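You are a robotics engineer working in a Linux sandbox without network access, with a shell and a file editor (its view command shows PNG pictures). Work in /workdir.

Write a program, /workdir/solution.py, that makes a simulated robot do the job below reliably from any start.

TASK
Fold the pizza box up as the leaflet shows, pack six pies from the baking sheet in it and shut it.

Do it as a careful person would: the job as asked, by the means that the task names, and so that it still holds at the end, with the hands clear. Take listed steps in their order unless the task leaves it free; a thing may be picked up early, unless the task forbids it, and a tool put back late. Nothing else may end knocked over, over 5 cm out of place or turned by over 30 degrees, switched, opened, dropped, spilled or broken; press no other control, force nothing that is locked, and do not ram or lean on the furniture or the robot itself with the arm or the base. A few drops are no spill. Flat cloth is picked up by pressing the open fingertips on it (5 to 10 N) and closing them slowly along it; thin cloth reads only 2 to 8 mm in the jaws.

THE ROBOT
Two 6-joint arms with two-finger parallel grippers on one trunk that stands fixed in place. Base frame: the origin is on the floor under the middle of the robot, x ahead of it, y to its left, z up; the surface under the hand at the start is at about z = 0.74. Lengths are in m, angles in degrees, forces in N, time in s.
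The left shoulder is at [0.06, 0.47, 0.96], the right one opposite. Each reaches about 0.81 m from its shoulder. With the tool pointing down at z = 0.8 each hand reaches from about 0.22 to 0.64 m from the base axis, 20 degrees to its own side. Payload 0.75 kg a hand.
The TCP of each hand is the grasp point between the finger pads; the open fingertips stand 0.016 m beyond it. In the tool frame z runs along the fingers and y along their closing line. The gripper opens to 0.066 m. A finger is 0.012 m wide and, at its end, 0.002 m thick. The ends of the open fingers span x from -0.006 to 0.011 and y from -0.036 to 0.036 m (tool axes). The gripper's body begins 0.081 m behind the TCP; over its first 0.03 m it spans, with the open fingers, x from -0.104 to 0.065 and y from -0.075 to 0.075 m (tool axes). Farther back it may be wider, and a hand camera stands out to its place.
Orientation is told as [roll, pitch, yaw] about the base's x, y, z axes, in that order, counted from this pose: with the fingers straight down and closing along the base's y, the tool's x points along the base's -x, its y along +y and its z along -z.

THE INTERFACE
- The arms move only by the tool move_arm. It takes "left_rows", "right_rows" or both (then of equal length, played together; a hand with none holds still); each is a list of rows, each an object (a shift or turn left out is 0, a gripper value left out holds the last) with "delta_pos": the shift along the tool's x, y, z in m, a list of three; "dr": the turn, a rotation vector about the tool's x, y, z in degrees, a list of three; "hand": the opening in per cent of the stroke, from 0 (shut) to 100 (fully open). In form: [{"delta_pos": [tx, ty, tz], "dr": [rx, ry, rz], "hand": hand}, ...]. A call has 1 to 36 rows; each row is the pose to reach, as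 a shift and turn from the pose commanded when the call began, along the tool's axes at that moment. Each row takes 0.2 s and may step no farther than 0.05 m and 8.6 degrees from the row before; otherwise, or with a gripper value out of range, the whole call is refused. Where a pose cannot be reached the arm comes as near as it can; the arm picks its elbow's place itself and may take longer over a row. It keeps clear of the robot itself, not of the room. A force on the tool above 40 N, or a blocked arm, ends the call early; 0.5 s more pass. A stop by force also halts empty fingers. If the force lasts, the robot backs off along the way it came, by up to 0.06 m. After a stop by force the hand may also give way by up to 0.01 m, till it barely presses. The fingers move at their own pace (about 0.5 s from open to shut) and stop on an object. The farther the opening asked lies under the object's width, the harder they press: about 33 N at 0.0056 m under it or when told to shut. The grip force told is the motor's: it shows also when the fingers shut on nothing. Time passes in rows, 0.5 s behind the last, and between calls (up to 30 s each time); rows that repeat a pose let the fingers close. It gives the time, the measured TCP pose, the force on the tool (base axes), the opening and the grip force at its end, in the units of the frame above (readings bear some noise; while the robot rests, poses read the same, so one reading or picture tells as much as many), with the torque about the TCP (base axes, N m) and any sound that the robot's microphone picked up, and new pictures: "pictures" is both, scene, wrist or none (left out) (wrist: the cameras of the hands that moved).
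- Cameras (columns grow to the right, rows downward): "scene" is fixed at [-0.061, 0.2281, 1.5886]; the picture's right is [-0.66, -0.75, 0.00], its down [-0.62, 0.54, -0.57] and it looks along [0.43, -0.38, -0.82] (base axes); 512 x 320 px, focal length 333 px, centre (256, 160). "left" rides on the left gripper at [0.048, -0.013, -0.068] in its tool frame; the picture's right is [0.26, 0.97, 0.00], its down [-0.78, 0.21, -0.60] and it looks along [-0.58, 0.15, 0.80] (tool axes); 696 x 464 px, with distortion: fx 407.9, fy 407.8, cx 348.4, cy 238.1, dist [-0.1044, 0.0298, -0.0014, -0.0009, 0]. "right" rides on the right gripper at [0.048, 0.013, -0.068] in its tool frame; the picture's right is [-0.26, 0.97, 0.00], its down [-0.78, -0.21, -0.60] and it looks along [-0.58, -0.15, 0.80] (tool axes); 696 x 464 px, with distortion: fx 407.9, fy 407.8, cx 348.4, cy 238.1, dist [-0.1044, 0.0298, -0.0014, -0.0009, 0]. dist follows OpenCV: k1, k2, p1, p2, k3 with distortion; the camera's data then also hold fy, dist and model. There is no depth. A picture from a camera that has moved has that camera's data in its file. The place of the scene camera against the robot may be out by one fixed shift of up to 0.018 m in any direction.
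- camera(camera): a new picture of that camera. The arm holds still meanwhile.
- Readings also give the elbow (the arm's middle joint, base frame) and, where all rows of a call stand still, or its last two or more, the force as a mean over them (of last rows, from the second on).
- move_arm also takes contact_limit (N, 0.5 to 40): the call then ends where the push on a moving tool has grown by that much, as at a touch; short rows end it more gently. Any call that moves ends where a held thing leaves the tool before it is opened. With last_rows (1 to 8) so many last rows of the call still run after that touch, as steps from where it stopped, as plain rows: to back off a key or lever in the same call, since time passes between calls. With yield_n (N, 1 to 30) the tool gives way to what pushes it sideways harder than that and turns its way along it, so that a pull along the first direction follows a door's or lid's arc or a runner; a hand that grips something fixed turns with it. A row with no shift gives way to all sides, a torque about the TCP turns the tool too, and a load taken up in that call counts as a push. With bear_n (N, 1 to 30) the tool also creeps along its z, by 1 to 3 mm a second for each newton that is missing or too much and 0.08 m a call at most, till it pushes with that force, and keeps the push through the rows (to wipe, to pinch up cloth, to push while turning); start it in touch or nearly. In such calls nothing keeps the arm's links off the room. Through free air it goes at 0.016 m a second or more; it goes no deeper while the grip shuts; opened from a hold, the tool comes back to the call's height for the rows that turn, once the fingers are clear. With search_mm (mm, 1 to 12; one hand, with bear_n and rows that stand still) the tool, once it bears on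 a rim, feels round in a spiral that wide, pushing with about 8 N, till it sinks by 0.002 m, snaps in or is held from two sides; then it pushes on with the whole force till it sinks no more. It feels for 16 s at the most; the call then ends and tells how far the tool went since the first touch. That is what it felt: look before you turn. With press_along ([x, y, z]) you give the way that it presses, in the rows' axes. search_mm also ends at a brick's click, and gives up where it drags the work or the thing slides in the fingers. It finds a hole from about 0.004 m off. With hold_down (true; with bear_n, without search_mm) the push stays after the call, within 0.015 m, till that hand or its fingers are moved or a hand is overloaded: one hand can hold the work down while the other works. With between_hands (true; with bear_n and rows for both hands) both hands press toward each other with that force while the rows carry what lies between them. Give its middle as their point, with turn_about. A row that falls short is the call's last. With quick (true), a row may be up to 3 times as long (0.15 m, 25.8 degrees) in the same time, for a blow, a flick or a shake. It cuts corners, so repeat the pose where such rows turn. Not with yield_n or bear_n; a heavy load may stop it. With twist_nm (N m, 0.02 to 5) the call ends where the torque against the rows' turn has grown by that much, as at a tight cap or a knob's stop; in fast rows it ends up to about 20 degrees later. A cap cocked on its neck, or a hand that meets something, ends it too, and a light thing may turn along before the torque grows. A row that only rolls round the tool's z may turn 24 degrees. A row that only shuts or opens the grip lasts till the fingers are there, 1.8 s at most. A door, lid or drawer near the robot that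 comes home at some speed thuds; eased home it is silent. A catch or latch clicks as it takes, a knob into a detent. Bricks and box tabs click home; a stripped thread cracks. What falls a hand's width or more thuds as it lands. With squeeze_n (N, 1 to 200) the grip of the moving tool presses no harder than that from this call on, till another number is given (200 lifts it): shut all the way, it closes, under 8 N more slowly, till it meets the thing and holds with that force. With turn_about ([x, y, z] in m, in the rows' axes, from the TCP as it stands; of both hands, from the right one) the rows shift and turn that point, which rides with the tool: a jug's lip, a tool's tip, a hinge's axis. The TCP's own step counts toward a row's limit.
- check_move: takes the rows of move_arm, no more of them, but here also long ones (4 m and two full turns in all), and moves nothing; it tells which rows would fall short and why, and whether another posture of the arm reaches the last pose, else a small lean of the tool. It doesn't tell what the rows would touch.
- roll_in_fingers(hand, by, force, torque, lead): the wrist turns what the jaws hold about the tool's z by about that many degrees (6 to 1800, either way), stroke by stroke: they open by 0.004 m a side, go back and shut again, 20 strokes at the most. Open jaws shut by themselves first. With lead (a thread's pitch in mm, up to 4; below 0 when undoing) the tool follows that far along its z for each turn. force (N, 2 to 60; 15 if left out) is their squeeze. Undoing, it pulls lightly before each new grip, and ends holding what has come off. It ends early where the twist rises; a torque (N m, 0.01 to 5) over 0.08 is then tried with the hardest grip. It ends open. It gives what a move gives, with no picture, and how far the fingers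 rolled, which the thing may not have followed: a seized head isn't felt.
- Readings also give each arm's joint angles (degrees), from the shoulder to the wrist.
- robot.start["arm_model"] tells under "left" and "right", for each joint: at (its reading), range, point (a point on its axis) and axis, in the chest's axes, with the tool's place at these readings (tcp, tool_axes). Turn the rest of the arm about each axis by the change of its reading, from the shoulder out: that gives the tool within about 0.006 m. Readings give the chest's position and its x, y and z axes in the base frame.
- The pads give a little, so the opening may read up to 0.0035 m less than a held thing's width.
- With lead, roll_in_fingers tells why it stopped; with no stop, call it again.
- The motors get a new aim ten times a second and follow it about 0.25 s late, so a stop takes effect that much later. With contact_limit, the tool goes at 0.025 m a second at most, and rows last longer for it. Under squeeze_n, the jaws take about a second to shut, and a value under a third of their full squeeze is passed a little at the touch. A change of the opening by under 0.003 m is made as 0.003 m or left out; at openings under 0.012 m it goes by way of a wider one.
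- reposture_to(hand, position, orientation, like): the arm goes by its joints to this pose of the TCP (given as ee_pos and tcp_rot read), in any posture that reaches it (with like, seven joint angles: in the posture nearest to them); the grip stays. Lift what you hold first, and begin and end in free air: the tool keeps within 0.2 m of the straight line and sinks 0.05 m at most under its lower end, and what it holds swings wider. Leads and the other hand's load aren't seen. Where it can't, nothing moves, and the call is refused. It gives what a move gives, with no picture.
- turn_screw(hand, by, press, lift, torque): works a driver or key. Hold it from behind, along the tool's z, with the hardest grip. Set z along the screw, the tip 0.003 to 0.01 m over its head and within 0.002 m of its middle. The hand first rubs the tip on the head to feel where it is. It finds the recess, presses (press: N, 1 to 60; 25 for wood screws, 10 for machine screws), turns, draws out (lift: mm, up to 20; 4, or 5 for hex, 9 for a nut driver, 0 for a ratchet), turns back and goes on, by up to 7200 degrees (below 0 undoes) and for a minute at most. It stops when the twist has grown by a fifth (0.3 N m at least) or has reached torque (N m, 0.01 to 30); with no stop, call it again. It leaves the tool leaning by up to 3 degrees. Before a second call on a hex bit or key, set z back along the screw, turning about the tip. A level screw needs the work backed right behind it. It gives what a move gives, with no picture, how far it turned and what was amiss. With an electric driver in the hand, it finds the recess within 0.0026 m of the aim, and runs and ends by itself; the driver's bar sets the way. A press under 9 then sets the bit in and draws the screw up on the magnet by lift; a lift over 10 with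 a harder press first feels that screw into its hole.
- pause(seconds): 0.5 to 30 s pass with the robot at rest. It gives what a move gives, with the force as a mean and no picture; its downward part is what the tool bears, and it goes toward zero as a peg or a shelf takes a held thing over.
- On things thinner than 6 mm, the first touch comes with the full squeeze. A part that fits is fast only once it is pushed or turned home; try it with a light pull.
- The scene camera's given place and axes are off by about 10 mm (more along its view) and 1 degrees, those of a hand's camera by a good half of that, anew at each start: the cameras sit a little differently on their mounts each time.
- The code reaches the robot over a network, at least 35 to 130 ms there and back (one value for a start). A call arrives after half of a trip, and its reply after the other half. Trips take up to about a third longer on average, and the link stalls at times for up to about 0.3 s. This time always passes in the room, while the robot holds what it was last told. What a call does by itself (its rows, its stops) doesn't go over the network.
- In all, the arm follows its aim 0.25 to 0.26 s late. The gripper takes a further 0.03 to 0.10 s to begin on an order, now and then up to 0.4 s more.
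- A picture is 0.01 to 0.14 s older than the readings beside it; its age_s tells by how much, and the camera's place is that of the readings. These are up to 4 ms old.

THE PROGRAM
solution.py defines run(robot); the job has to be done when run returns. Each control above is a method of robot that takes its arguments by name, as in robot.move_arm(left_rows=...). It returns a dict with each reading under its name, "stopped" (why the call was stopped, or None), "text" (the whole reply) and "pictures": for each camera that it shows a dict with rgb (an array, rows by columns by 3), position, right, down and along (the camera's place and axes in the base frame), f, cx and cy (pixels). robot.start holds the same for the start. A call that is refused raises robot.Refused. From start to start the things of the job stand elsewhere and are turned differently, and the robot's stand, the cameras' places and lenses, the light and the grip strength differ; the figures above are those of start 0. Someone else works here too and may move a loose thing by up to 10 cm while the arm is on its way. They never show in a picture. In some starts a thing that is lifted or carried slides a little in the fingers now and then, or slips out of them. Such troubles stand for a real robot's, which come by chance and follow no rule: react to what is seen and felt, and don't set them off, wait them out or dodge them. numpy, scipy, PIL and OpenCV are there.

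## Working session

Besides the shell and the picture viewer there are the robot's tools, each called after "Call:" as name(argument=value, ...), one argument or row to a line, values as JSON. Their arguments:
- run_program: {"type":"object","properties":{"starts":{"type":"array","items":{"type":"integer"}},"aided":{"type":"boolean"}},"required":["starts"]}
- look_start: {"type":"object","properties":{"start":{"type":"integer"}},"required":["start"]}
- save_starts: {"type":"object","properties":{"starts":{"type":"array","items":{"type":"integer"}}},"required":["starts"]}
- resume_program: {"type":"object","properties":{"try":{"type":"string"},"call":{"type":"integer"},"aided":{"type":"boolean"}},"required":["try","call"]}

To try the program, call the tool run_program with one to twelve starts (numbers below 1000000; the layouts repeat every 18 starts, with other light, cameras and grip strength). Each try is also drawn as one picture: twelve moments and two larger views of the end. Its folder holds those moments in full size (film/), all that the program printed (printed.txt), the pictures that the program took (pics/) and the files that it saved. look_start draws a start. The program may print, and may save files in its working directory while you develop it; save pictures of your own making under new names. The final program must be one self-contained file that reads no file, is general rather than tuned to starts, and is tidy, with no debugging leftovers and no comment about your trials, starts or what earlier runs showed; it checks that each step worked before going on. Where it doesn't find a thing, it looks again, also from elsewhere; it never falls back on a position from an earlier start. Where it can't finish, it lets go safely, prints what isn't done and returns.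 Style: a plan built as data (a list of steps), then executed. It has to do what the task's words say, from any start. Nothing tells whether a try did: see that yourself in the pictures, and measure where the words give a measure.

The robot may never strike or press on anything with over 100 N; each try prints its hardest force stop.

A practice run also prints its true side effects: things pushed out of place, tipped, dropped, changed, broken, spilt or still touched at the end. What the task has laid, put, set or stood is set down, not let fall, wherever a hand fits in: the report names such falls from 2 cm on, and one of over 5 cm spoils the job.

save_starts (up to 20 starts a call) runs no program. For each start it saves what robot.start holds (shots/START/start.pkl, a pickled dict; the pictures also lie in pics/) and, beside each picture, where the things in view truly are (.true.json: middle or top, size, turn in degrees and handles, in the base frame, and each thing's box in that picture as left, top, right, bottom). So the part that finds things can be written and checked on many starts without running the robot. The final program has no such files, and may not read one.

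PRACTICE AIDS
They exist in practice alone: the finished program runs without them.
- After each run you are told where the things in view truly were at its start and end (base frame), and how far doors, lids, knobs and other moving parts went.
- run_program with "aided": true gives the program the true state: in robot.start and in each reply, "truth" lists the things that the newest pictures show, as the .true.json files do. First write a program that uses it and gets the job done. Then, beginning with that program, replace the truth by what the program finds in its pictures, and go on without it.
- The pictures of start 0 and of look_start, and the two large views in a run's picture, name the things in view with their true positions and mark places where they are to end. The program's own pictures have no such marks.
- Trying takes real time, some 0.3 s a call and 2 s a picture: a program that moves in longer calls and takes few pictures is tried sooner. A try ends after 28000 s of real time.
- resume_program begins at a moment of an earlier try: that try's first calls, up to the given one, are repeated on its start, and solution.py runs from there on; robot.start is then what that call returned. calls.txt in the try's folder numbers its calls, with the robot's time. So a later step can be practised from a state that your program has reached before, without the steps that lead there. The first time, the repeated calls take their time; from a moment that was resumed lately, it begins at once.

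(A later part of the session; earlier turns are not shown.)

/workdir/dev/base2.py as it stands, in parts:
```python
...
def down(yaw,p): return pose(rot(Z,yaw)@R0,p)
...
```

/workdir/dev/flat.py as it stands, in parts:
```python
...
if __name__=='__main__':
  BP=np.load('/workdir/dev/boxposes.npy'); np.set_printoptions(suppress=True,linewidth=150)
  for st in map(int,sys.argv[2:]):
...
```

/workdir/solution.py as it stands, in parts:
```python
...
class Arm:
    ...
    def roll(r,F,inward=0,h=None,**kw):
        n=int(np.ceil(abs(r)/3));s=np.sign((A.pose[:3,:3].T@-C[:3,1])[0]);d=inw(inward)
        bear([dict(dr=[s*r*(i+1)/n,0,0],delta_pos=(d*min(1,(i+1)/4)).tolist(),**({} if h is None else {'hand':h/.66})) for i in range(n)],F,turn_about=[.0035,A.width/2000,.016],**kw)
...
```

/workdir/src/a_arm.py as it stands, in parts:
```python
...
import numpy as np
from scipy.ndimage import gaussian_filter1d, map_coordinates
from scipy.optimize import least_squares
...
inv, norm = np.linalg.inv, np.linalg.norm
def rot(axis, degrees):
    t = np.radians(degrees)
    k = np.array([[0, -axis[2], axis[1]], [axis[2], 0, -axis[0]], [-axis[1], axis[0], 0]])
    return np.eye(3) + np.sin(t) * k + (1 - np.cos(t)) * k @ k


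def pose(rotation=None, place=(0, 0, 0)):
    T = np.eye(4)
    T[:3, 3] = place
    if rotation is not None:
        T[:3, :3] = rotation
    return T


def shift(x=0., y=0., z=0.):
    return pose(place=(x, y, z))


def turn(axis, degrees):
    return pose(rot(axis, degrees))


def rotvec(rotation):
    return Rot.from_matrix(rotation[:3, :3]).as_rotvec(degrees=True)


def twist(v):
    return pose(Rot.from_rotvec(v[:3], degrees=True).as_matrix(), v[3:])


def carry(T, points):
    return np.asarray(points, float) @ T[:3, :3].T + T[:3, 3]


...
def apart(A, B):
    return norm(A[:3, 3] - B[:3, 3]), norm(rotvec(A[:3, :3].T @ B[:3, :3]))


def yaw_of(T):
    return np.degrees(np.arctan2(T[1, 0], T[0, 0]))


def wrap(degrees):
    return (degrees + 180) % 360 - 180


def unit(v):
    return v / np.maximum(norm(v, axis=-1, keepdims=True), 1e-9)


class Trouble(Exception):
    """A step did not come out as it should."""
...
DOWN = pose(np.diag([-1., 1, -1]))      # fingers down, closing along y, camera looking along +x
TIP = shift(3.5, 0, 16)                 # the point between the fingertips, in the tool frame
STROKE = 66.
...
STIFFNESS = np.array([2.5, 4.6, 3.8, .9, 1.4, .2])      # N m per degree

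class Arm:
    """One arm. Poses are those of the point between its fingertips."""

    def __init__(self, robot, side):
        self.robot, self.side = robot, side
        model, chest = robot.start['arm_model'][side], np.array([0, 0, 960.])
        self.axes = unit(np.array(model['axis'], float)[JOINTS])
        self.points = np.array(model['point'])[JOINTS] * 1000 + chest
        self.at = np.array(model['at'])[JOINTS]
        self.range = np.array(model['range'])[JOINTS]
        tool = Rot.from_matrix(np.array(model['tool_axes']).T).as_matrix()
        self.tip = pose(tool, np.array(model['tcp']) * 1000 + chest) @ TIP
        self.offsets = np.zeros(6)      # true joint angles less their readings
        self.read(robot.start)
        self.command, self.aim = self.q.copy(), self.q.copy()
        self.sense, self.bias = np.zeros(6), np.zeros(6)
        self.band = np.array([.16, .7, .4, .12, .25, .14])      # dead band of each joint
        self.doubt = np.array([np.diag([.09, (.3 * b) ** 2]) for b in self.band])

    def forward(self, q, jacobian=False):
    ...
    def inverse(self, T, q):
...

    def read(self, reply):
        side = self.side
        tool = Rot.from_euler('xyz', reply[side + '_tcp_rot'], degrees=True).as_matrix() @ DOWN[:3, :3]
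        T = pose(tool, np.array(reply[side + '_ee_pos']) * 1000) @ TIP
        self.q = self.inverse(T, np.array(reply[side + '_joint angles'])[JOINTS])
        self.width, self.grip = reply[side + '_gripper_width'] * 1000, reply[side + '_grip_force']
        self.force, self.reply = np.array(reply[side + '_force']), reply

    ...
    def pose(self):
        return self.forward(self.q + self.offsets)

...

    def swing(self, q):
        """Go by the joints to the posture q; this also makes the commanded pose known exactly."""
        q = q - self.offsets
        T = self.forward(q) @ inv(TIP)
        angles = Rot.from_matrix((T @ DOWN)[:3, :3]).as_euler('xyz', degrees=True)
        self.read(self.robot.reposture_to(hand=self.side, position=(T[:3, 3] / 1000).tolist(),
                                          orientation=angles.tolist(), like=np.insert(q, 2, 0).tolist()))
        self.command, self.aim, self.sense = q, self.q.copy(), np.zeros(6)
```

View /workdir/pics/a.png

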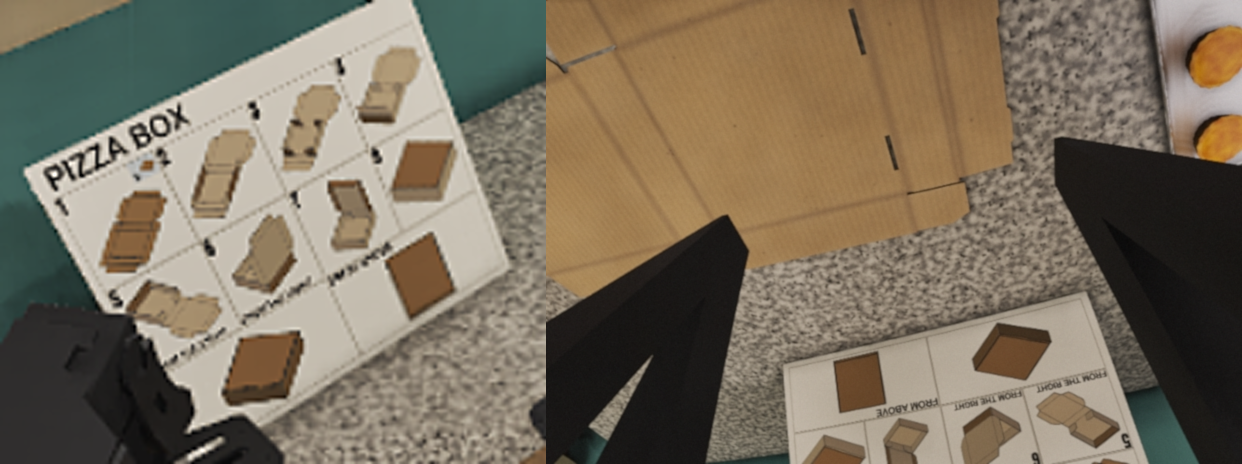

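```bash
cd /workdir
python3 - <<'E'
import pickle,sys,numpy as np
exec(open('src/a_arm.py').read())
np.set_printoptions(suppress=True,linewidth=200,precision=2)
class R: pass
for s in range(18):
    r=R();r.start=pickle.load(open(f'shots/{s}/start.pkl','rb'));o=[]
    for side in ('right','left'):
        A=Arm(r,side);p=r.start['pictures'][side]
        T=pose(Rot.from_matrix(np.c_[p['right'],p['down'],p['along']]).as_matrix(),p['position']*1000)
        M=TIP@inv(A.pose)@T
        o+=[p.get('model'),p['rgb'].shape[:2],round(p['f']),M[:3,3].round(0),A.pose[:3,3].round(0),round(A.width)]
    if s%2==0: print(s,*o)
A=Arm(r,'right')
for p in [(480,-280,744),(250,-280,744),(370,-120,744),(370,-640,744),(250,-520,744)]:
    q=A.inverse(shift(*p)@DOWN,np.array([0,0,80,0,90,0.]));J=A.forward(q,True)[1][:3];C=J@np.diag(np.radians(1)/STIFFNESS)@J.T*1000
    print(p,q.round(0),C@-Z,np.diag(C))
E
```

```text
0 radial (464, 696) 408 [ 47.  13. -67.] [ 316. -150. 1039.] 66 radial (464, 696) 408 [ 48. -11. -67.] [ 317.  147. 1034.] 66
2 radial (464, 696) 408 [ 47.  12. -67.] [ 359. -207. 1017.] 66 radial (464, 696) 408 [ 46. -13. -68.] [ 338.  698. 1029.] 66
4 radial (464, 696) 408 [ 47.  12. -67.] [ 274.  -75. 1024.] 66 radial (464, 696) 408 [ 47. -13. -68.] [ 376.  261. 1007.] 66
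6 radial (464, 696) 408 [ 48.  13. -67.] [ 383. -155.  961.] 66 radial (464, 696) 408 [ 48. -13. -67.] [358. 208. 976.] 66
8 radial (464, 696) 408 [ 48.  13. -67.] [ 357. -211. 1028.] 66 radial (464, 696) 408 [ 49. -12. -67.] [ 276.   74. 1030.] 66
10 radial (464, 696) 408 [ 47.  12. -67.] [ 401. -248. 1025.] 66 radial (464, 696) 408 [ 46. -13. -68.] [ 343.   61. 1005.] 66
12 radial (464, 696) 408 [ 47.  12. -67.] [ 385. -150.  929.] 66 radial (464, 696) 408 [ 47. -14. -68.] [350. 221. 976.] 66
14 radial (464, 696) 408 [ 47.  12. -67.] [ 387. -144.  954.] 66 radial (464, 696) 408 [ 47. -12. -67.] [ 357.  211. 1031.] 66
16 radial (464, 696) 408 [ 47.  13. -67.] [ 343. -234. 1040.] 66 radial (464, 696) 408 [ 48. -14. -67.] [ 330.  114. 1027.] 66
(480, -280, 744) [24. 39. 91.  0. 50. 24.] [-0.72 -0.33 -1.04] [1.61 1.94 1.04]
(250, -280, 744) [ 44.  17. 138.   0.  25.  44.] [-0.35 -0.35 -0.35] [1.27 1.25 0.35]
(370, -120, 744) [48. 40. 90.  0. 50. 48.] [-0.53 -0.6  -1.07] [1.83 1.76 1.07]
(370, -640, 744) [-28.  26. 119.  -0.  35. -28.] [-0.56  0.31 -0.61] [1.61 1.31 0.61]
(250, -520, 744) [-14.  10. 153.  -0.  18. -14.] [-0.34  0.09 -0.18] [1.82 0.46 0.18]
```

```bash
cd /workdir; python3 - <<'E'
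s=open('src/a_arm.py').read()
s=s.replace("""        self.read(robot.start)
""","""        self.read(robot.start)
        shot = robot.start['pictures'][side]
        lens = Rot.from_matrix(np.c_[shot['right'], shot['down'], shot['along']]).as_matrix()
        self.mount = inv(self.pose) @ pose(lens, np.array(shot['position']) * 1000)     # camera on the hand
        self.white = np.ones(3)         # how this camera sees grey
""")
open('src/a_arm.py','w').write(s)
E
cat > src/b_box.py <<'E'


# ------------------------------------------------------------------ the box
# Box frame: on the table under the middle of the base, x to the far side, y to the front.

def mirrored(half):
    return half + [(-x, y) for x, y in half[::-1]]


def box_panels():
    """name: (parent, way outward, distance of the crease, outline in the flat blank)"""
    panels = {
        'base': (None, Y, 0, mirrored([(101.6, 106.6), (101.6, -106.6)])),
        'front': ('base', Y, 106.6, mirrored([(102, 157.7), (102, 106.6)])),
        'top': ('front', Y, 157.7, mirrored([(98, 164.6), (98, 157.7)])),
        'lip': ('top', Y, 164.6, mirrored([(95, 212), (98, 164.6)])),
        'back': ('base', -Y, 106.6, mirrored([(102, -106.6), (102, -157.3)])),
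        'lid': ('back', -Y, 157.3, mirrored([(97, -157.3), (97, -360.2)])),
        'flap': ('lid', -Y, 360.2, mirrored([(92, -360.2), (81, -402.5)]))}
    side = [(101.6, 103.3), (152.5, 103.3), (152.5, -103.3), (101.6, -103.3)]
    ear = [(104.5, 161), (141.5, 161), (150.8, 141), (150.8, 103.3), (104.5, 103.3)]
    wing = [(97, -164), (115, -174), (129, -190), (140.5, -211), (140.5, -337.5), (97, -352.5)]
    for name, s in (('far', 1), ('near', -1)):
        panels[name + ' side'] = ('base', s * X, 101.6, np.array(side) * [s, 1])
        panels[name + ' front ear'] = (name + ' side', Y, 103.3, np.array(ear) * [s, 1])
        panels[name + ' back ear'] = (name + ' side', -Y, 103.3, np.array(ear) * [s, -1])
        panels[name + ' wing'] = ('lid', s * X, 97, np.array(wing) * [s, 1])
    return panels


class Panel:
    """A stiff piece of the card, with points along its cut edges and along its crease."""

    def __init__(self, parent, out, at, outline):
        self.parent, self.out, self.at, self.axis = parent, out, at, np.cross(out, Z)
        corners = np.c_[outline, np.zeros(len(outline))]
        self.corners, self.length = corners, (corners @ out).max() - at
        ends = np.roll(corners, -1, 0)
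        self.normals = unit(np.cross(ends - corners, Z))
        self.normals *= np.sign(((corners - corners.mean(0)) * self.normals).sum(1))[:, None]
        self.solid = np.r_[corners - 1.5 * Z, corners + 1.5 * Z]
        rim = [(a + (b - a) * t, n) for a, b, n in zip(corners, ends, self.normals)
               for t in np.linspace(0, 1, int(norm(b - a) / 7) + 1)[1:-1]]
        self.rim, self.outward = np.array(rim).transpose(1, 0, 2)

    def holds(self, points, margin=0.):
        return ((points @ self.normals.T - (self.corners * self.normals).sum(1)) < margin).all(-1)


PANELS = {name: Panel(*data) for name, data in box_panels().items()}
PLACE = ['x', 'y', 'z', 'roll', 'pitch', 'yaw']
for _name, _panel in PANELS.items():
    _joined = np.any([other.holds(_panel.rim + .5 * _panel.outward) for other in PANELS.values()], 0)
    _panel.rim, _panel.outward = _panel.rim[~_joined], _panel.outward[~_joined]


def flat_box(x, y, yaw, z=740.):
    return dict(dict.fromkeys(PLACE + list(PANELS)[1:], 0.), x=x, y=y, z=z, yaw=yaw)


def box_pose(box):
    return pose(rot(Z, box['yaw']) @ rot(Y, box['pitch']) @ rot(X, box['roll']), (box['x'], box['y'], box['z']))


def frames(box):
    """For each panel the map from the flat blank (z from the card's middle) to the room."""
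    result = {'base': box_pose(box) @ shift(z=1.5)}
    for name, panel in PANELS.items():
        if panel.parent:
            R, point = rot(panel.axis, box[name]), panel.out * panel.at
            result[name] = result[panel.parent] @ pose(R, point - R @ point)
    return result


# ------------------------------------------------------------------ seeing

def sample(image, pixels, order=1, outside=0.):
    return map_coordinates(image, [pixels[..., 1], pixels[..., 0]], order=order, cval=outside)


def finger_corners(width, height):
    """Corners of the two fingers, so far above their tips, in the hand's frame."""
    xs, ys = (-5 - .338 * height, 4.9 + .208 * height), (.09 * height, 1.9 + .426 * height)
    return np.array([[(x, s * (width / 2 + y), -height) for x in xs for y in ys] for s in (1, -1)])


def clipped(polygon, near=25.):
    """What lies in front of the camera of a polygon in its frame."""
    if polygon[:, 2].min() > near:
        return polygon
    result = []
    for a, b in zip(polygon, np.roll(polygon, -1, 0)):
        if a[2] > near:
            result.append(a)
        if (a[2] > near) != (b[2] > near):
            result.append(a + (b - a) * (near - a[2]) / (b[2] - a[2]))
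    return np.array(result)


class View:
    """A hand camera's picture without distortion, sorted into card, pie, background and hidden."""

    def __init__(self, arm, shot):
        self.arm, self.q, self.width = arm, arm.q.copy(), arm.width
        self.K = np.array([[shot['f'], 0, shot['cx']], [0, shot.get('fy', shot['f']), shot['cy']], [0, 0, 1.]])
        rgb = cv2.undistort(shot['rgb'], self.K, np.array(shot.get('dist', np.zeros(5)), float))
        self.rgb = rgb.astype(np.float32)
        self.grey = self.rgb.mean(2)
        soft = cv2.GaussianBlur(self.rgb, (0, 0), 1.)
        bright = soft.max(2)
        grain = cv2.blur(abs(self.grey - cv2.GaussianBlur(self.grey, (0, 0), 3)), (15, 15))
        table = ((grain > .03 * (cv2.blur(self.grey, (15, 15)) + 30)) & (bright > 60)
                 & (soft[..., 0] - soft[..., 2] < .2 * (soft[..., 0] + soft[..., 2] + 20)))
        if table.mean() > .08:
            arm.white = np.median(soft[table], 0) / np.median(soft[table], 0).mean()
        R, G, B = np.moveaxis(soft / arm.white, 2, 0).astype(np.float32)
        self.brown = np.minimum(G - B, .75 * (R - B))
        tint = self.brown / (G + B + 20)
        self.pie = cv2.morphologyEx(((tint > .36) & (R > G)).astype(np.uint8), cv2.MORPH_OPEN, np.ones((5, 5)))
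        self.card = (tint > .085) & (R > G) & (bright > 35)
        level = np.median(bright[self.card]) if self.card.sum() > 100 else 150
        dark = ((bright < .42 * level) & (tint < .085)).astype(np.uint8)
        hidden = cv2.morphologyEx(dark, cv2.MORPH_OPEN, np.ones((15, 15))) | self.pie
        for finger in np.concatenate([finger_corners(self.width, h) for h in (0, 55)], 1):
            outline = cv2.convexHull(self.pixels(carry(inv(arm.mount), finger)).astype(np.int32))
            cv2.fillConvexPoly(hidden, outline, 1)
        self.hidden = cv2.dilate(hidden, np.ones((9, 9)))
        votes = np.where(self.hidden, 0, np.where(self.card, 1., -1.)).astype(np.float32)
        self.votes = cv2.resize(votes, None, fx=.25, fy=.25, interpolation=cv2.INTER_AREA)
        self.locate()

    def locate(self):
        self.pose = self.arm.forward(self.q + self.arm.offsets) @ self.arm.mount
        self.back = inv(self.pose)

    def pixels(self, points):
        return (points / np.maximum(points[..., 2:], 1)) @ self.K[:2].T

    def project(self, points):
        return self.pixels(carry(self.back, points))

    def onto(self, pixels, height):
        """Where the rays through pixels meet the level plane at that height."""
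        rays = np.c_[pixels, np.ones(len(pixels))] @ (self.pose[:3, :3] @ inv(self.K)).T
        return self.pose[:3, 3] + rays * (height - self.pose[2, 3]) / np.minimum(rays[:, 2:], -1e-3)

    def overlap(self, box):
        """How well the box's silhouette covers the card in the picture: 1 at best."""
        mask = np.zeros(self.votes.shape, np.uint8)
        for name, F in frames(box).items():
            polygon = clipped(carry(self.back @ F, PANELS[name].corners))
            if len(polygon):
                cv2.fillConvexPoly(mask, np.round(self.pixels(polygon) * 4 - 6).astype(np.int32), 1, shift=4)
        return self.votes[mask > 0].sum() / (self.votes.clip(0).sum() + 1)

    def edges(self, box):
        """The box's cut edges in view: panel, point in the blank, pixel, normal, and whether card lies behind."""
        F, eye = frames(box), self.pose[:3, 3]
        names, flat, points, ways, beyond = [], [], [], [], []
        for name, panel in PANELS.items():
            rays = carry(inv(F[name]), eye) - panel.rim
            facing = np.sign(rays[:, 2:]) * np.where((rays * panel.outward).sum(1, keepdims=True) > 0, -1.5, 1.5)
            names += [name] * len(rays)
            flat.append(panel.rim + facing * Z)
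            points.append(carry(F[name], flat[-1]))
            ways.append(np.cross(panel.outward, Z) @ F[name][:3, :3].T)
            beyond.append(carry(F[name], panel.rim - panel.outward * 3 - facing * Z))
        names, (flat, points, ways, inner) = np.array(names), map(np.vstack, (flat, points, ways, beyond))
        across = unit(np.cross(ways, points - eye))
        across *= np.sign(((points - inner) * across).sum(1, keepdims=True))
        seen, backed = carry(self.back, points)[:, 2] > 40, np.zeros(len(points), bool)
        for name, panel in PANELS.items():
            start, end = carry(inv(F[name]), eye), carry(inv(F[name]), points + 2.5 * across)
            t = start[2] / np.where(start[2] == end[:, 2], 1e-9, start[2] - end[:, 2])
            hit = (t > 0) & panel.holds(start + (end - start) * t[:, None], 1.) & (names != name)
            seen &= ~(hit & (t < 1))
            backed |= hit
        pixels = self.project(points)
        along = unit(self.project(points + ways) - pixels)
        normals = along[:, ::-1] * [1, -1]
        normals *= np.sign(((self.project(points + across) - pixels) * normals).sum(1, keepdims=True))
        seen &= sample(self.hidden, pixels, 0, 1) == 0
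        return names[seen], flat[seen], pixels[seen], normals[seen], backed[seen]

    def matches(self, box, reach):
        """Pair the box's edges with the edges in the picture within so many pixels of them."""
        names, flat, pixels, normals, backed = self.edges(box)
        steps = np.arange(-reach - 4, reach + 4.1, .5)
        spots = (pixels[:, None, None] + steps[:, None, None] * normals[:, None, None]
                 + np.arange(-3, 4, 2)[:, None] * (normals[:, ::-1] * [1, -1])[:, None, None])
        free = sample(self.hidden, spots[:, :, 1], 0, 1) == 0
        brown = sample(self.brown, spots).mean(2)
        fall = -gaussian_filter1d(brown, 2.5, axis=1, order=1) / (brown.max(1, keepdims=True, initial=0) + 8)
        fall = np.where(minimum_filter1d(free, 13, axis=1), fall, 0)
        rows, best = np.arange(len(pixels)), fall[:, 7:-7].argmax(1) + 7
        before, peak, after = (fall[rows, best + k] for k in (-1, 0, 1))
        sought = ~backed & free[:, len(steps) // 2 - 8:len(steps) // 2 + 9].all(1)
        found = sought & (peak > .03) & (peak >= before) & (peak >= after) & (np.minimum(before, after) > 0)
        off = steps[best] + .25 * (before - after) / np.minimum(before + after - 2 * peak, -1e-9)
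        return names[found], flat[found], (pixels + off[:, None] * normals)[found], normals[found], sought.sum()


def climb(views, box, spread, fine=.06):
    """Shift and bend the box, within about spread, till its silhouette covers the card best."""
    def score(b):
        return sum(view.overlap(b) for view in views) - 2e-4 * sum(((b[k] - box[k]) / s) ** 2 for k, s in spread.items())
    best, top, step = box, score(box), 1.
    while step > fine:
        before = top
        for key, size in spread.items():
            for sign in (1, -1):
                trial = dict(best, **{key: best[key] + sign * step * size})
                value = score(trial)
                if value > top:
                    best, top = trial, value
                    break
        step *= 1 if top > before + 1e-4 else .5
    return best


def fit(views, box, prior, spread, reaches=(12, 6, 3, 3)):
    """Lay the box's edges on those in the pictures. Gives the box, the share that fits and the covariance."""
    keys, sizes = list(spread), np.array(list(spread.values()))
    middle = np.array([prior[k] for k in keys])
    for reach in reaches:
        pairs = [view.matches(box, reach) for view in views]

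        def misses(values):
            F, result = frames(dict(box, **dict(zip(keys, values)))), []
            for view, (names, flat, pixels, normals, _) in zip(views, pairs):
                points = flat.copy()
                for name in set(names):
                    points[names == name] = carry(F[name], flat[names == name])
                result.append(((view.project(points) - pixels) * normals).sum(1))
            return np.concatenate(result)

        def residuals(values):
            scale = max(reach / 4, .8)
            far = misses(values) / scale
            return np.r_[np.sign(far) * np.sqrt(np.log1p(far ** 2)) * .7, (values - middle) / sizes]

        result = least_squares(residuals, [box[k] for k in keys], x_scale=sizes, max_nfev=12)
        box = dict(box, **dict(zip(keys, result.x)))
    share = (abs(misses(result.x)) < 1.8).sum() / (sum(pair[4] for pair in pairs) + 5)
    return box, share, inv(result.jac.T @ result.jac)


def search(view, box, xs, ys, yaws):
    """The places on a grid where the box covers the card best."""
    trials = [dict(box, x=x, y=y, yaw=yaw) for x in xs for y in ys for yaw in yaws]
    return sorted(trials, key=view.overlap)[:-4:-1]
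E
sed -i 's/import gaussian_filter1d, map_coordinates/import gaussian_filter1d, map_coordinates, minimum_filter1d/' src/a_arm.py
cat > dev/lib.py <<'E'
import pickle,sys,glob,time,json
for f in sorted(glob.glob('/workdir/src/[a-y]_*.py')): exec(compile(open(f).read(),f,'exec'))
np.set_printoptions(suppress=True,linewidth=200,precision=1)
class Fake:
    def __init__(s,start): s.start=start
def draw(v,box,reach=3,scale=1):
    im=v.rgb.astype(np.uint8).copy();im[v.hidden>0]=(im[v.hidden>0]*.6+[0,30,60]).astype(np.uint8)
    im=cv2.resize(im,None,fx=scale,fy=scale,interpolation=cv2.INTER_AREA)
    n,f,p,nn,b=v.edges(box)
    for u,k in zip(p,b): cv2.circle(im,tuple(np.round(u*scale).astype(int).tolist()),1,(0,255,0) if k else (0,0,255),-1)
    for u in v.matches(box,reach)[2]: im[int(round(u[1]*scale))%im.shape[0],int(round(u[0]*scale))%im.shape[1]]=(255,255,255)
    return im
def sheet(ims,name,cols=3):
    ims=list(ims)+[ims[0]*0]*(-len(ims)%cols)
    cv2.imwrite('/workdir/pics/'+name,np.vstack([np.hstack(ims[i:i+cols]) for i in range(0,len(ims),cols)])[...,::-1])
BP=np.load('/workdir/dev/boxposes.npy')*[1000,1000,1]
E
cat > dev/t1.py <<'E'
from lib import *
ims=[]
for s in (0,7,2):
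    L=pickle.load(open(f'/workdir/runs/003_start{s}/log.pkl','rb'));A=Arm(Fake(L[0]),'right')
    for o in L[1:23:4]:
        t=time.time();A.read(o);v=View(A,o['pictures']['right']);b0=flat_box(*BP[s])
        b=climb([v],b0,dict(x=20,y=20,z=10,roll=2,pitch=2,yaw=4));ov=v.overlap(b);t1=time.time()
        b,share,C=fit([v],b,b0,dict(x=50,y=50,z=30,roll=5,pitch=5,yaw=10),(16,10,6,3,3))
        print(s,round(ov,2),round(v.overlap(b),2),round(share,2),np.array([b[k]-b0[k] for k in PLACE]),np.sqrt(np.diag(C)).round(2),round(t1-t,1),round(time.time()-t1,1))
        ims.append(draw(v,b,scale=.6))
sheet(ims[::2],'a.png')
E
python3 dev/t1.py
```

```text
0 0.99 0.99 0.84 [ 6.  -0.9 12.5 -0.7 -1.4  2.4] [1.  0.4 1.9 0.5 0.6 0.2] 0.1 0.1
0 0.99 0.99 0.88 [-9.5 -8.8 11.  -1.7  1.   2.3] [0.5 0.3 1.2 0.1 0.5 0.1] 0.1 0.1
0 0.98 0.98 0.88 [-12.7  -9.    6.4  -1.4   1.7   2.3] [0.9 0.9 0.5 0.3 1.  0.2] 0.1 0.1
0 1.0 1.0 0.86 [ 1.8  1.4 12.  -1.6 -0.1  3. ] [1.1 0.8 1.  0.2 0.4 0.3] 0.1 0.1
0 1.0 1.0 0.74 [ 0.8  0.6 10.1 -1.2  0.3  2.8] [ 5.2 50.   8.4  0.4  4.7  0.2] 0.1 0.1
0 0.99 0.99 0.57 [-0.5  3.6  1.1  0.1 -0.4  2.3] [14.1 23.6 26.5  4.4  4.2  2.2] 0.1 0.1
7 0.92 0.91 0.86 [ 4.   9.8  5.9 -1.1 -2.4  1.8] [0.3 0.6 2.8 0.8 0.3 0.1] 0.1 0.1
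7 0.92 0.91 0.78 [ 3.5  8.2  2.9  0.1 -1.7  2.6] [0.3 1.9 1.1 0.4 0.5 0.4] 0.1 0.1
7 0.84 0.85 0.83 [-10.4  -9.5  -9.6  -2.1  -1.7   2.9] [0.4 0.4 1.6 0.5 0.5 0.2] 0.1 0.1
7 -0.04 -11.82 0.27 [ 7.1  1.5  9.9 -1.2  3.3  0.8] [2.7 4.2 4.2 0.6 2.2 0.6] 0.1 0.1
7 0.83 0.79 0.43 [ -13.2 -106.6   -5.3    1.6   -1.5    2.1] [16.3  0.9 28.2  2.8  4.7  1.3] 0.1 0.1
7 0.58 -0.53 0.59 [ 3.7 -0.8  6.2  0.3  0.6  1.7] [11.6 48.9 23.6  4.8  4.7  1. ] 0.1 0.1
2 0.97 0.97 0.82 [-17.8  -4.8   2.2  -1.    1.9  -6.5] [0.3 0.7 2.6 0.7 0.3 0.1] 0.1 0.1
2 0.62 0.62 0.9 [ 19.9 -12.4   3.3   0.3  -1.4  -5.9] [0.6 0.3 1.5 0.2 0.6 0.1] 0.1 0.1
2 0.94 0.95 0.88 [ 1.8  3.7  2.6  1.1 -1.8 -5.2] [1.5 3.4 3.4 1.1 1.5 0.7] 0.1 0.1
2 0.98 0.97 0.92 [-23.3   3.4  -2.2   0.3  -0.2  -6.3] [0.2 0.3 0.6 0.1 0.3 0.1] 0.1 0.1
2 0.89 0.89 0.9 [-12.1  13.9  -3.5   2.9   2.1  -6.4] [0.7 1.5 0.7 0.3 0.4 0.2] 0.1 0.1
2 0.91 0.91 0.87 [17.1 -7.4 -1.4  0.4  0.4 -6.9] [8.9 2.9 7.8 1.7 1.3 2. ] 0.1 0.1
```

View /workdir/pics/a.png

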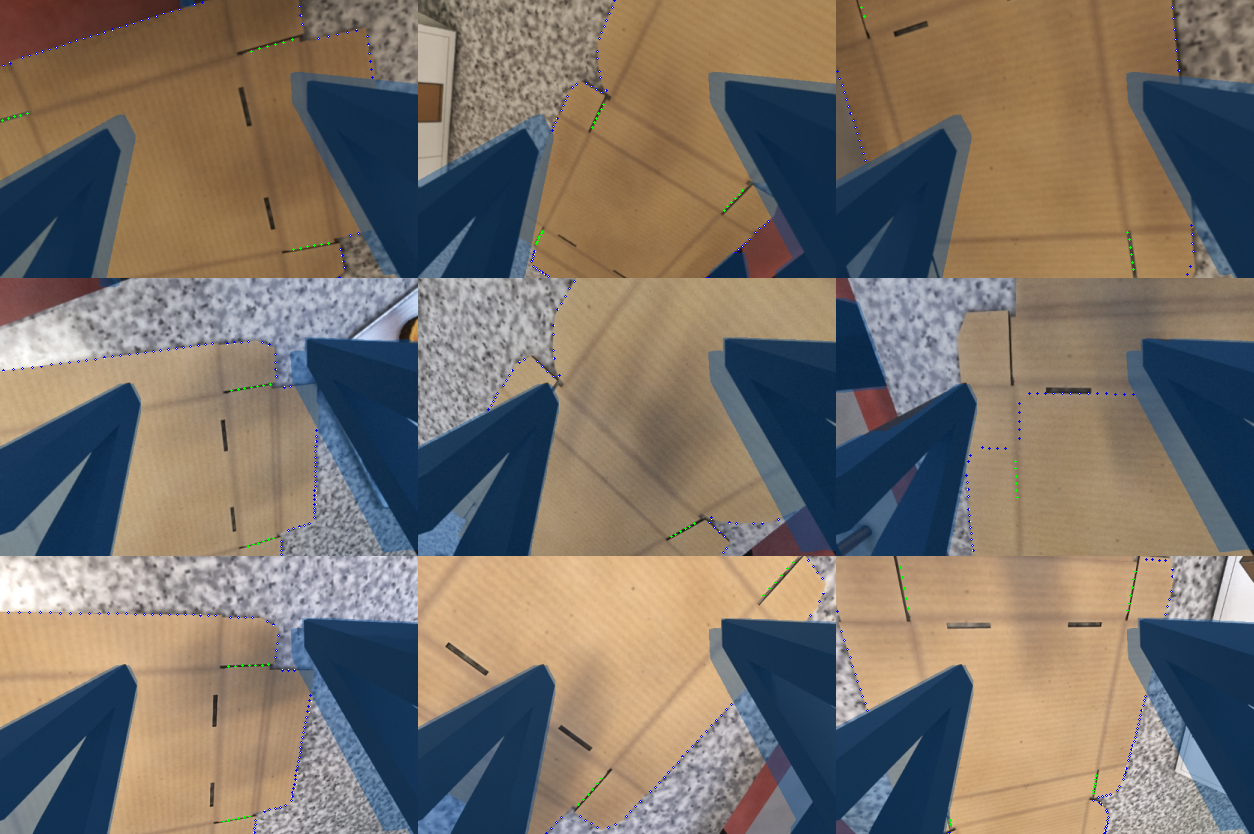

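```bash
cd /workdir; python3 - <<'E'
s=open('src/b_box.py').read()
old=s[s.index("    def edges(self, box):"):s.index("def climb(")]
new='''    def edges(self, box):
        """The box's lines in view: their panels, points in the blank, pixels, normals and kinds."""
        F, eye, parts = frames(box), self.pose[:3, 3], []
        for name, panel in PANELS.items():
            rays = carry(inv(F[name]), eye) - panel.rim
            face = np.sign(rays[:, 2:]) * np.where((rays * panel.outward).sum(1, keepdims=True) > 0, -1.5, 1.5)
            parts.append((name, panel.rim + face * Z, panel.outward, panel.outward * 3 + 2 * face * Z, RIM))
            if rays[0, 2] > 0 and len(panel.marks) and (name == 'base' or abs(box[name]) < 8):
                across = np.tile(panel.out, (len(panel.marks), 1))
                parts.append((name, panel.marks, across, across, MARK))
        names, kinds = (np.concatenate([[part[k]] * len(part[1]) for part in parts]) for k in (0, 4))
        flat = np.vstack([part[1] for part in parts])
        points = np.vstack([carry(F[part[0]], part[1]) for part in parts])
        ways = np.vstack([np.cross(part[2], Z) @ F[part[0]][:3, :3].T for part in parts])
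        across = unit(np.cross(ways, points - eye))
        across *= np.sign((np.vstack([part[3] @ F[part[0]][:3, :3].T for part in parts]) * across).sum(1))[:, None]
        seen = carry(self.back, points)[:, 2] > 40
        for name, panel in PANELS.items():
            start, end = carry(inv(F[name]), eye), carry(inv(F[name]), points + 2.5 * across)
            t = start[2] / np.where(start[2] == end[:, 2], 1e-9, start[2] - end[:, 2])
            hit = (t > 0) & panel.holds(start + (end - start) * t[:, None], 1.) & (names != name)
            seen &= ~(hit & (t < 1))
            kinds[hit & (kinds == RIM)] = BACKED
        pixels = self.project(points)
        normals = unit(self.project(points + ways) - pixels)[:, ::-1] * [1, -1]
        normals *= np.sign(((self.project(points + across) - pixels) * normals).sum(1, keepdims=True))
        seen &= sample(self.hidden, pixels, 0, 1) == 0
        return names[seen], flat[seen], pixels[seen], normals[seen], kinds[seen]

    def matches(self, box, reach):
        """Pair the box's lines with lines in the picture within so many pixels of them."""
        names, flat, pixels, normals, kinds = self.edges(box)
        steps = np.arange(-reach - 4, reach + 4.1, .5)
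        spots = (pixels[:, None, None] + steps[:, None, None] * normals[:, None, None]
                 + np.arange(-3, 4, 2)[:, None] * (normals[:, ::-1] * [1, -1])[:, None, None])
        free = sample(self.hidden, spots[:, :, 1], 0, 1) == 0
        brown, grey = sample(self.brown, spots).mean(2), np.log(sample(self.grey, spots).mean(2) + 10)
        fall = -gaussian_filter1d(brown, 2.5, axis=1, order=1) / (brown.max(1, keepdims=True, initial=0) + 8)
        ridge = gaussian_filter1d(grey, 4, axis=1, order=2)
        signal = np.select([kinds[:, None] == RIM, kinds[:, None] == MARK], [fall / .03, ridge / .0012])
        signal = np.where(minimum_filter1d(free, 13, axis=1), signal, 0)
        rows, best = np.arange(len(pixels)), signal[:, 7:-7].argmax(1) + 7
        before, peak, after = (signal[rows, best + k] for k in (-1, 0, 1))
        sought = (kinds != BACKED) & free[:, len(steps) // 2 - 8:len(steps) // 2 + 9].all(1)
        found = sought & (peak > 1) & (peak >= before) & (peak >= after) & (np.minimum(before, after) > 0)
        off = steps[best] + .25 * (before - after) / np.minimum(before + after - 2 * peak, -1e-9)
        return names[found], flat[found], (pixels + off[:, None] * normals)[found], normals[found], sought.sum()


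'''
s=s.replace(old,new)
s=s.replace('''        self.solid = np.r_[corners - 1.5 * Z, corners + 1.5 * Z]
''','''        half = abs(corners @ self.axis)[abs(corners @ out - at) < .1].min(initial=200) - 10
        spots = np.linspace(-half, half, 16) if parent and not 'ear' else []
''')
s=s.replace('''        half = abs(corners @ self.axis)[abs(corners @ out - at) < .1].min(initial=200) - 10
        spots = np.linspace(-half, half, 16) if parent and not 'ear' else []
''','''        crease = (corners @ self.axis)[abs(corners @ out - at) < .1] if parent else [0]
        self.middle = out * at + self.axis * np.mean(crease)
        spots = np.arange(min(crease) + 8, max(crease) - 7, 11)[:, None] * self.axis + out * at
        self.marks = spots + 1.5 * Z if self.length > 10 else []
''')
s=s.replace('''PLACE = ['x',''','''PANELS['base'].marks = np.array([(s * x, 99.8, .5) for s in (1, -1) for x in range(43, 70, 6)])     # the slots
PANELS['lip'].marks = []
RIM, BACKED, MARK = range(3)        # a cut edge against the room, one against card, a dark line on the card
PLACE = ['x',''')
open('src/b_box.py','w').write(s)
E
sed -i 's/(0,255,0) if k else (0,0,255)/[(0,0,255),(0,255,0),(255,0,255)][k]/' dev/lib.py
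cat > dev/design.py <<'E'
from lib import *
r=Fake(pickle.load(open('/workdir/shots/0/start.pkl','rb')));rng=np.random.default_rng(0)
box=flat_box(370,-280,0);F=frames(box);rim=np.vstack([carry(F[n],p.rim) for n,p in PANELS.items()])
def tool(x,y,z,yaw,pitch,roll): return shift(x,y,z)@turn(Z,yaw)@turn(Y,pitch)@turn(X,roll)@DOWN
for side in ('right','left'):
    A=Arm(r,side);v=View(A,r.start['pictures'][side]);sg=1 if side=='right' else -1
    fm=np.zeros((464,696),np.uint8)
    for finger in np.concatenate([finger_corners(66, h) for h in (0, 55)], 1): cv2.fillConvexPoly(fm,cv2.convexHull(v.pixels(carry(inv(A.mount),finger)).astype(np.int32)),1)
    def ik(T):
        w=np.degrees(np.arctan2(T[1,3]+470*sg,T[0,3]-60));q=A.inverse(T,np.array([sg*w,20,90,0,70,sg*wrap(w-yaw_of(T@DOWN))]))
        ok=apart(A.forward(q),T)[0]<.5 and (q>A.range[:,0]+8).all() and (q<A.range[:,1]-8).all() and q[2]>30 and abs(q[3])<60 and q[4]>20
        return q if ok else None
    def jac(q,cam=True):
        def f(x): return A.forward(q+x[:6])@(A.mount@twist(x[6:12]) if cam else np.eye(4))
        T=f(np.zeros(12));P=(T@shift(z=250))[:3,3] if cam else T[:3,3];J=[]
        for e in np.eye(12)*.01:
            D=f(e)@inv(T);J.append(np.r_[rotvec(D),carry(D,P)-P]/.01)
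        Jb=np.zeros((6,4));Jb[3:,:3]=np.eye(3);Jb[2,3]=1;Jb[3:,3]=np.cross(Z,P-[370,-280,740])*np.radians(1)
        return np.c_[np.array(J).T,-Jb]
    C=[]
    while len(C)<250:
        if side=='right': p=(rng.uniform(270,430),rng.uniform(-600,-100),rng.uniform(900,1100),rng.uniform(-110,110),rng.uniform(-15,35),rng.uniform(-30,30))
        else: p=(rng.uniform(270,430),rng.uniform(-120,150),rng.uniform(880,1080),rng.uniform(-130,20),rng.uniform(-30,35),rng.uniform(-40,30))
        p=np.round(np.array(p)/5)*5;T=tool(*p);c=carry(inv(T@A.mount),rim);u=v.pixels(c)
        if np.mean((c[:,2]>40)&(sample(fm,u,0,1)==0))<.6: continue
        q=ik(T)
        if q is not None: C.append((p,q,jac(q)/np.array([.25,.25,.25,1.2,1.2,1.2])[:,None]))
    if side=='right': tasks=[tool(x,y,744,yaw,0,0) for x,y,yaw in[(480,-280,90),(250,-280,-90),(370,-120,0),(370,-640,0),(490,-540,90),(250,-540,90)]]
    else: tasks=[tool(330,-100,744,0,0,-35),tool(400,150,744,0,0,0),tool(300,200,744,-90,0,0),tool(500,200,744,-30,-10,0),tool(270,-160,780,-90,-30,0)]
    Jt=[jac(ik(T) if ik(T) is not None else A.q,False) for T in tasks]
    H0=np.diag(1/np.array([3]*6+[.4,.4,.4,1,1,1]+[100,100,8,100])**2)
    Jf=np.zeros((3,16));P=inv(A.mount)[:3,3]
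    Jf[:,6:9]=np.cross(np.eye(3),P).T*np.radians(1);Jf[:,9:12]=np.eye(3);H0=H0+Jf.T@Jf/.4**2
    def cost(S):
        K=inv(H0+sum(C[i][2].T@C[i][2] for i in S));return np.sqrt(np.mean([np.diag(J@K@J.T) for J in Jt],0))
    S=list(range(7 if side=='right' else 6))
    for it in range(2):
        for k in range(len(S)): S[k]=min((i for i in range(len(C)) if i not in S),key=lambda i:norm(cost(S[:k]+[i]+S[k+1:])*[3,3,3,1,1,1]))
    print(side,cost(S).round(2).tolist())
    for i in sorted(S,key=lambda i:C[i][0][3]): print(C[i][0].astype(int).tolist(),C[i][1].round())
E
python3 dev/design.py
```

```text
right [0.07, 0.08, 0.39, 0.83, 0.68, 0.7]
[315, -115, 940, -95, -5, 20] [ 64.  14.  94. -22.  70. 165.]
[300, -130, 975, -85, 15, 25] [ 61.  -5. 114. -18.  46. 159.]
[345, -115, 1015, -20, -10, -20] [ 57.  35.  47. -15. 115.  74.]
[410, -135, 1020, -20, 35, 5] [ 31.  41.  41.  33. 115.  62.]
[320, -330, 1050, 90, 30, -20] [ 53.  -9. 107. -34.  93. -41.]
[280, -545, 970, 100, -10, -30] [ -46.  -34.  141.   33.   66. -155.]
[360, -585, 950, 105, -10, -20] [ -35.   -9.  122.   24.   64. -148.]
left [0.13, 0.19, 0.38, 0.81, 0.72, 0.73]
[355, 10, 1000, -125, 20, 25] [ 69.  29.  62. -30.  78. -57.]
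[335, 150, 905, -95, -10, 25] [ 56.   4. 117. -23.  37. -21.]
[275, -65, 960, -95, 5, 30] [ 79.  46.  41. -30.  89. -18.]
[415, 140, 935, -75, 0, -35] [ 32.  48.  43.  27. 112. -37.]
[340, 85, 905, -50, -30, -35] [ 37.  18. 105.  56.  52. -57.]
[365, 40, 1070, 0, 30, -35] [38. 30. 54. 45. 93. 51.]
```

```bash
cd /workdir; python3 - <<'E'
s=open('src/a_arm.py').read()
s=s.replace('''class Arm:
''','''def hand_at(x, y, z, yaw=0., pitch=0., roll=0.):
    return shift(x, y, z) @ turn(Z, yaw) @ turn(Y, pitch) @ turn(X, roll) @ DOWN


class Arm:
''',1)
s=s.replace('''    def read(self, reply):
''','''    def posture(self, T):
        """The elbow-up joint angles for a pose, or None where it is out of reach."""
        mirror = 1 if self.side == 'right' else -1
        waist = np.degrees(np.arctan2(*(T[:2, 3] - self.points[0, :2])[::-1]))
        q = self.inverse(T, np.array([mirror * waist, 20, 90, 0, 70, mirror * wrap(waist - yaw_of(T @ DOWN))]))
        read = q - self.offsets
        free = (read > self.range[:, 0] + 3).all() and (read < self.range[:, 1] - 3).all() and q[2] > 24
        return q if free and apart(self.forward(q), T)[0] < .5 else None

    def read(self, reply):
''',1)
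old=s[s.index("    def swing(self, q):"):]
new='''    def swing(self, T):
        """Go by the joints to a pose in free air; this also makes the commanded pose known exactly."""
        q = self.posture(T)
        if q is None:
            raise Trouble('a pose is out of reach')
        q = q - self.offsets
        T = self.forward(q) @ inv(TIP)
        angles = Rot.from_matrix((T @ DOWN)[:3, :3]).as_euler('xyz', degrees=True)
        self.read(self.robot.reposture_to(hand=self.side, position=(T[:3, 3] / 1000).tolist(),
                                          orientation=angles.tolist(), like=np.insert(q, 2, 0).tolist()))
        self.command, self.aim, self.sense = q, self.q.copy(), np.zeros(6)

    def nudge(self, steps, **options):
        """Play steps (motion in the room, opening) from wherever the arm is told to be, also in contact."""
        tool, rows = self.pose @ inv(TIP), []
        for motion, width in steps:
            D = inv(tool) @ motion @ tool
            rows.append({'delta_pos': (D[:3, 3] / 1000).tolist(), 'dr': rotvec(D).tolist()})
            if width is not None:
                rows[-1]['hand'] = float(np.clip(100 * width / STROKE, 0, 100))
        self.read(self.robot.move_arm(**{self.side + '_rows': rows}, **options))
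        return not self.reply['stopped']

    def bear(self, force, steps, **options):
        """The same while the hand keeps pressing down."""
        return self.nudge(steps, bear_n=force, hold_down=True, press_along=(-self.pose[2, :3]).tolist(), **options)

    def rise(self, height, width=None, **options):
        count = int(height / 22) + 1
        self.nudge([(shift(z=height * (i + 1) / count), width) for i in range(count)], **options)

    def finger(self, sign):
        """Where the tip of one finger is."""
        return carry(self.pose, [0, sign * self.width / 2, 0])

    def shoot(self):
        self.read(self.robot.camera(camera=self.side))
        return self.reply['pictures'][self.side]
'''
s=s.replace(old,new)
open('src/a_arm.py','w').write(s)
E
cat > src/c_cal.py <<'E'


# ------------------------------------------------------------------ calibration

PARK = {'left': hand_at(300, 330, 980), 'right': hand_at(300, -620, 980)}
SURVEY = {'right': [(320, -330, 1050, 90, 30, -20), (280, -545, 970, 100, -10, -30), (360, -585, 950, 105, -10, -20),
                    (370, -150, 1020, -20, 30, 5), (340, -130, 1010, -20, -10, -20), (300, -130, 975, -85, 15, 25),
                    (315, -130, 940, -90, -5, 20)],
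          'left': [(345, 20, 1000, -125, 20, 25), (335, 150, 905, -95, -10, 25), (275, -45, 960, -95, 5, 30),
                   (395, 140, 935, -75, 0, -35), (340, 85, 905, -50, -30, -35), (355, 50, 1060, 0, 30, -35)]}
LOOSE = dict(x=25, y=25, z=12, roll=2.5, pitch=2.5, yaw=4)


def finger_lines(width):
    """Points on the edges that outline the fingers for their camera, and a second point along each edge."""
    points = [(start + (end - start) * t, start + (end - start) * (t + .01))
              for low, high in zip(finger_corners(width, 0), finger_corners(width, 26))
              for start, end, ts in ((low[0], high[0], np.linspace(.08, 1, 10)), (low[3], high[3], np.linspace(.08, .7, 8)),
                                     (low[0], low[2], np.linspace(.2, 1, 6)))
              for t in ts]
    return np.array(points).transpose(1, 0, 2)


def finger_misses(view, mount, pixels, normals):
    return ((view.pixels(carry(inv(mount), finger_lines(view.width)[0])) - pixels) * normals).sum(1)


def find_fingers(views):
    """Set the camera's mount by the fingers' outline, and give that outline: pixels and normals."""
    view, arm = views[0], views[0].arm
    grey = np.mean([v.grey for v in views], 0)
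    points, ahead = finger_lines(view.width)
    inside = np.repeat([[-3.5, s * (view.width / 2 + 3), -12] for s in (1, -1)], len(points) // 2, 0)

    def outline(mount):
        pixels, further, inner = (view.pixels(carry(inv(mount), p)) for p in (points, ahead, inside))
        normals = unit(further - pixels)[:, ::-1] * [1, -1]
        return pixels, normals * np.sign(((pixels - inner) * normals).sum(1))[:, None]

    grid = np.stack(np.meshgrid(np.arange(-16., 17), np.arange(-16., 17), np.arange(-21, 22, 1.5)), -1).reshape(-1, 3)
    pixels, normals = view.pixels(carry(inv(arm.mount), points) - grid[:, None]), outline(arm.mount)[1]
    soft = np.log(cv2.GaussianBlur(grey, (0, 0), 2) + 20)
    contrast = np.minimum(sample(soft, pixels + 4 * normals, 0) - sample(soft, pixels - 4 * normals, 0), .6)
    given, change = arm.mount, np.r_[0, 0, 0, grid[contrast.mean(1).argmax()]]
    for reach in (12, 6, 3):
        pixels, normals = outline(given @ twist(change))
        steps = np.arange(-reach - 3, reach + 3.1, .25)
        profile = sample(cv2.GaussianBlur(grey, (0, 0), .7), pixels[:, None] + steps[:, None] * normals[:, None]) + 30
        rise = gaussian_filter1d(profile, 4, axis=1, order=1) / gaussian_filter1d(profile, 16, axis=1) ** .5
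        pixels = pixels + steps[12 + rise[:, 12:-12].argmax(1), None] * normals
        change = least_squares(lambda c: np.r_[finger_misses(view, given @ twist(c), pixels, normals),
                                               c / [1, 1, 1, 15, 15, 15]], change, loss='soft_l1').x
    arm.mount = given @ twist(change)
    return pixels, normals


def calibrate(series):
    """Find the joints' offsets and the cameras' mounts from pictures of the flat blank. Gives the blank, or None."""
    arms, sights = [views[0].arm for views in series], []
    outlines = [find_fingers(views) for views in series]
    box = flat_box(380, -280, 0)
    grid = np.arange(-160, 161, 32), np.arange(-224, 225, 32), np.arange(-40, 41, 8)
    for view in sum(series, []):
        view.locate()
        starts = search(view, box, box['x'] + grid[0], box['y'] + grid[1], box['yaw'] + grid[2])
        rough = max((climb([view], start, LOOSE) for start in starts), key=view.overlap)
        seen, share, doubt = fit([view], rough, rough, LOOSE)
        if share > .55:
            lever = np.eye(6)
            lever[:3, 3:] = np.cross(np.eye(3), box_pose(seen)[:3, 3] - carry(view.pose, 250 * Z)).T * np.radians(1)
            doubt = doubt + lever @ np.diag([1.2] * 3 + [.25] * 3) ** 2 @ lever.T
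            sights.append((view, box_pose(seen), inv(np.linalg.cholesky(doubt))))
            box = flat_box(seen['x'], seen['y'], seen['yaw'])
            grid = np.arange(-48, 49, 24), np.arange(-48, 49, 24), np.arange(-8, 9, 8)

    def unpack(values):
        return ({arm: (values[12 * i:12 * i + 6], arm.mount @ twist(values[12 * i + 6:12 * i + 12]))
                 for i, arm in enumerate(arms)}, flat_box(*values[-4:]))

    def misses(values):
        settings, blank = unpack(values)
        for view, seen, weight in sights:
            offsets, mount = settings[view.arm]
            due = view.pose @ inv(view.arm.forward(view.q + offsets) @ mount) @ box_pose(blank)
            yield weight @ np.r_[due[:3, 3] - seen[:3, 3], rotvec(due @ inv(seen))]

    def residuals(values):
        settings = unpack(values)[0]
        fingers = [finger_misses(views[0], settings[views[0].arm][1], *outline) / 2
                   for views, outline in zip(series, outlines)]
        prior = values[:-4] / np.tile([3] * 6 + [.6] * 3 + [3] * 3, len(arms))
        return np.concatenate([*misses(values), *fingers, prior, [(values[-1] - 740) / 8]])

    values = least_squares(residuals, np.r_[np.zeros(12 * len(arms)), box['x'], box['y'], box['yaw'], 740],
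                           loss='soft_l1', f_scale=1.5).x
    good = [sight[0].arm for sight, miss in zip(sights, misses(values)) if norm(miss) < 6]
    print('calibration', np.array([norm(miss) for miss in misses(values)]), values)     # DEV
    if any(good.count(views[0].arm) < len(views) - 2 for views in series):
        return None
    settings, box = unpack(values)
    for arm in arms:
        arm.offsets, arm.mount = settings[arm]
    return box
E
cat > src/z_dev.py <<'E'


# ---- development only
import pickle, time
np.set_printoptions(suppress=True,linewidth=200,precision=1)
NAMES={'left side':'far side','right side':'near side','left front ear':'far front ear','right front ear':'near front ear','left back ear':'far back ear','right back ear':'near back ear','front wall':'front','wall top':'top','inner wall':'lip','back wall':'back','lid':'lid','lid flap':'flap','left lid wing':'far wing','right lid wing':'near wing'}
def truth(r):
    o={}
    for t in r.get('truth',[]):
        if t['name']=='pizza box': o.update(x=t['centre'][0]*1000,y=t['centre'][1]*1000,z=t['centre'][2]*1000-1.5,yaw=t['yaw']%360-180,tilt=t['tilt'])
        elif 'now' in t: o[NAMES[t['name'][10:]]]=t['now']
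    return o
SHOTS=[]
_shoot=Arm.shoot
def _logged(s):
    shot=_shoot(s)
    pickle.dump(dict(reply=s.reply,side=s.side,offsets=s.offsets,mount=s.mount,white=s.white,box=dict(JOB[0].box) if JOB and JOB[0].box else None),open('shot%03d.pkl'%len(SHOTS),'wb'));SHOTS.append(0)
    return shot
Arm.shoot=_logged
JOB=[]
E
cat > build.sh <<'E'
#!/bin/sh
# build.sh [experiment.py] : solution.py with the development helpers
cd /workdir; cat src/[a-y]_*.py src/z_dev.py "$@" > solution.py; python3 -c "import ast;ast.parse(open('solution.py').read())"
E
chmod +x build.sh; mkdir -p exp; cat > exp/cal.py <<'E'
def run(robot):
    arms=[Arm(robot,s) for s in ('right','left')];series=[]
    arms[1].swing(PARK['left'])
    for A in arms:
        V=[]
        for p in SURVEY[A.side]:
            A.swing(hand_at(*p));q=A.q.copy();V.append(View(A,A.shoot()))
            if len(V)<3: print(A.reply['t'],(A.q-q).round(2).tolist(),A.q-A.command)
        series.append(V);A.swing(PARK[A.side])
    box=calibrate(series);print(box and [round(box[k],1) for k in PLACE],{k:v for k,v in truth(robot.start).items() if k in PLACE})
E
./build.sh exp/cal.py; python3 - <<'E'
import sys;sys.path.insert(0,'dev')
from lib import *
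r=Fake(pickle.load(open('/workdir/shots/0/start.pkl','rb')))
for s in SURVEY:
    A=Arm(r,s);print([A.posture(hand_at(*p)) is not None for p in SURVEY[s]],A.posture(PARK[s]))
E
```

```text
[True, True, True, True, True, True, True] [-31.6 -12.3 115.8  -0.   76.5 -31.7]
[True, True, True, True, True, True] [ 29.9 -13.2 116.7   0.   76.5  29.8]
```

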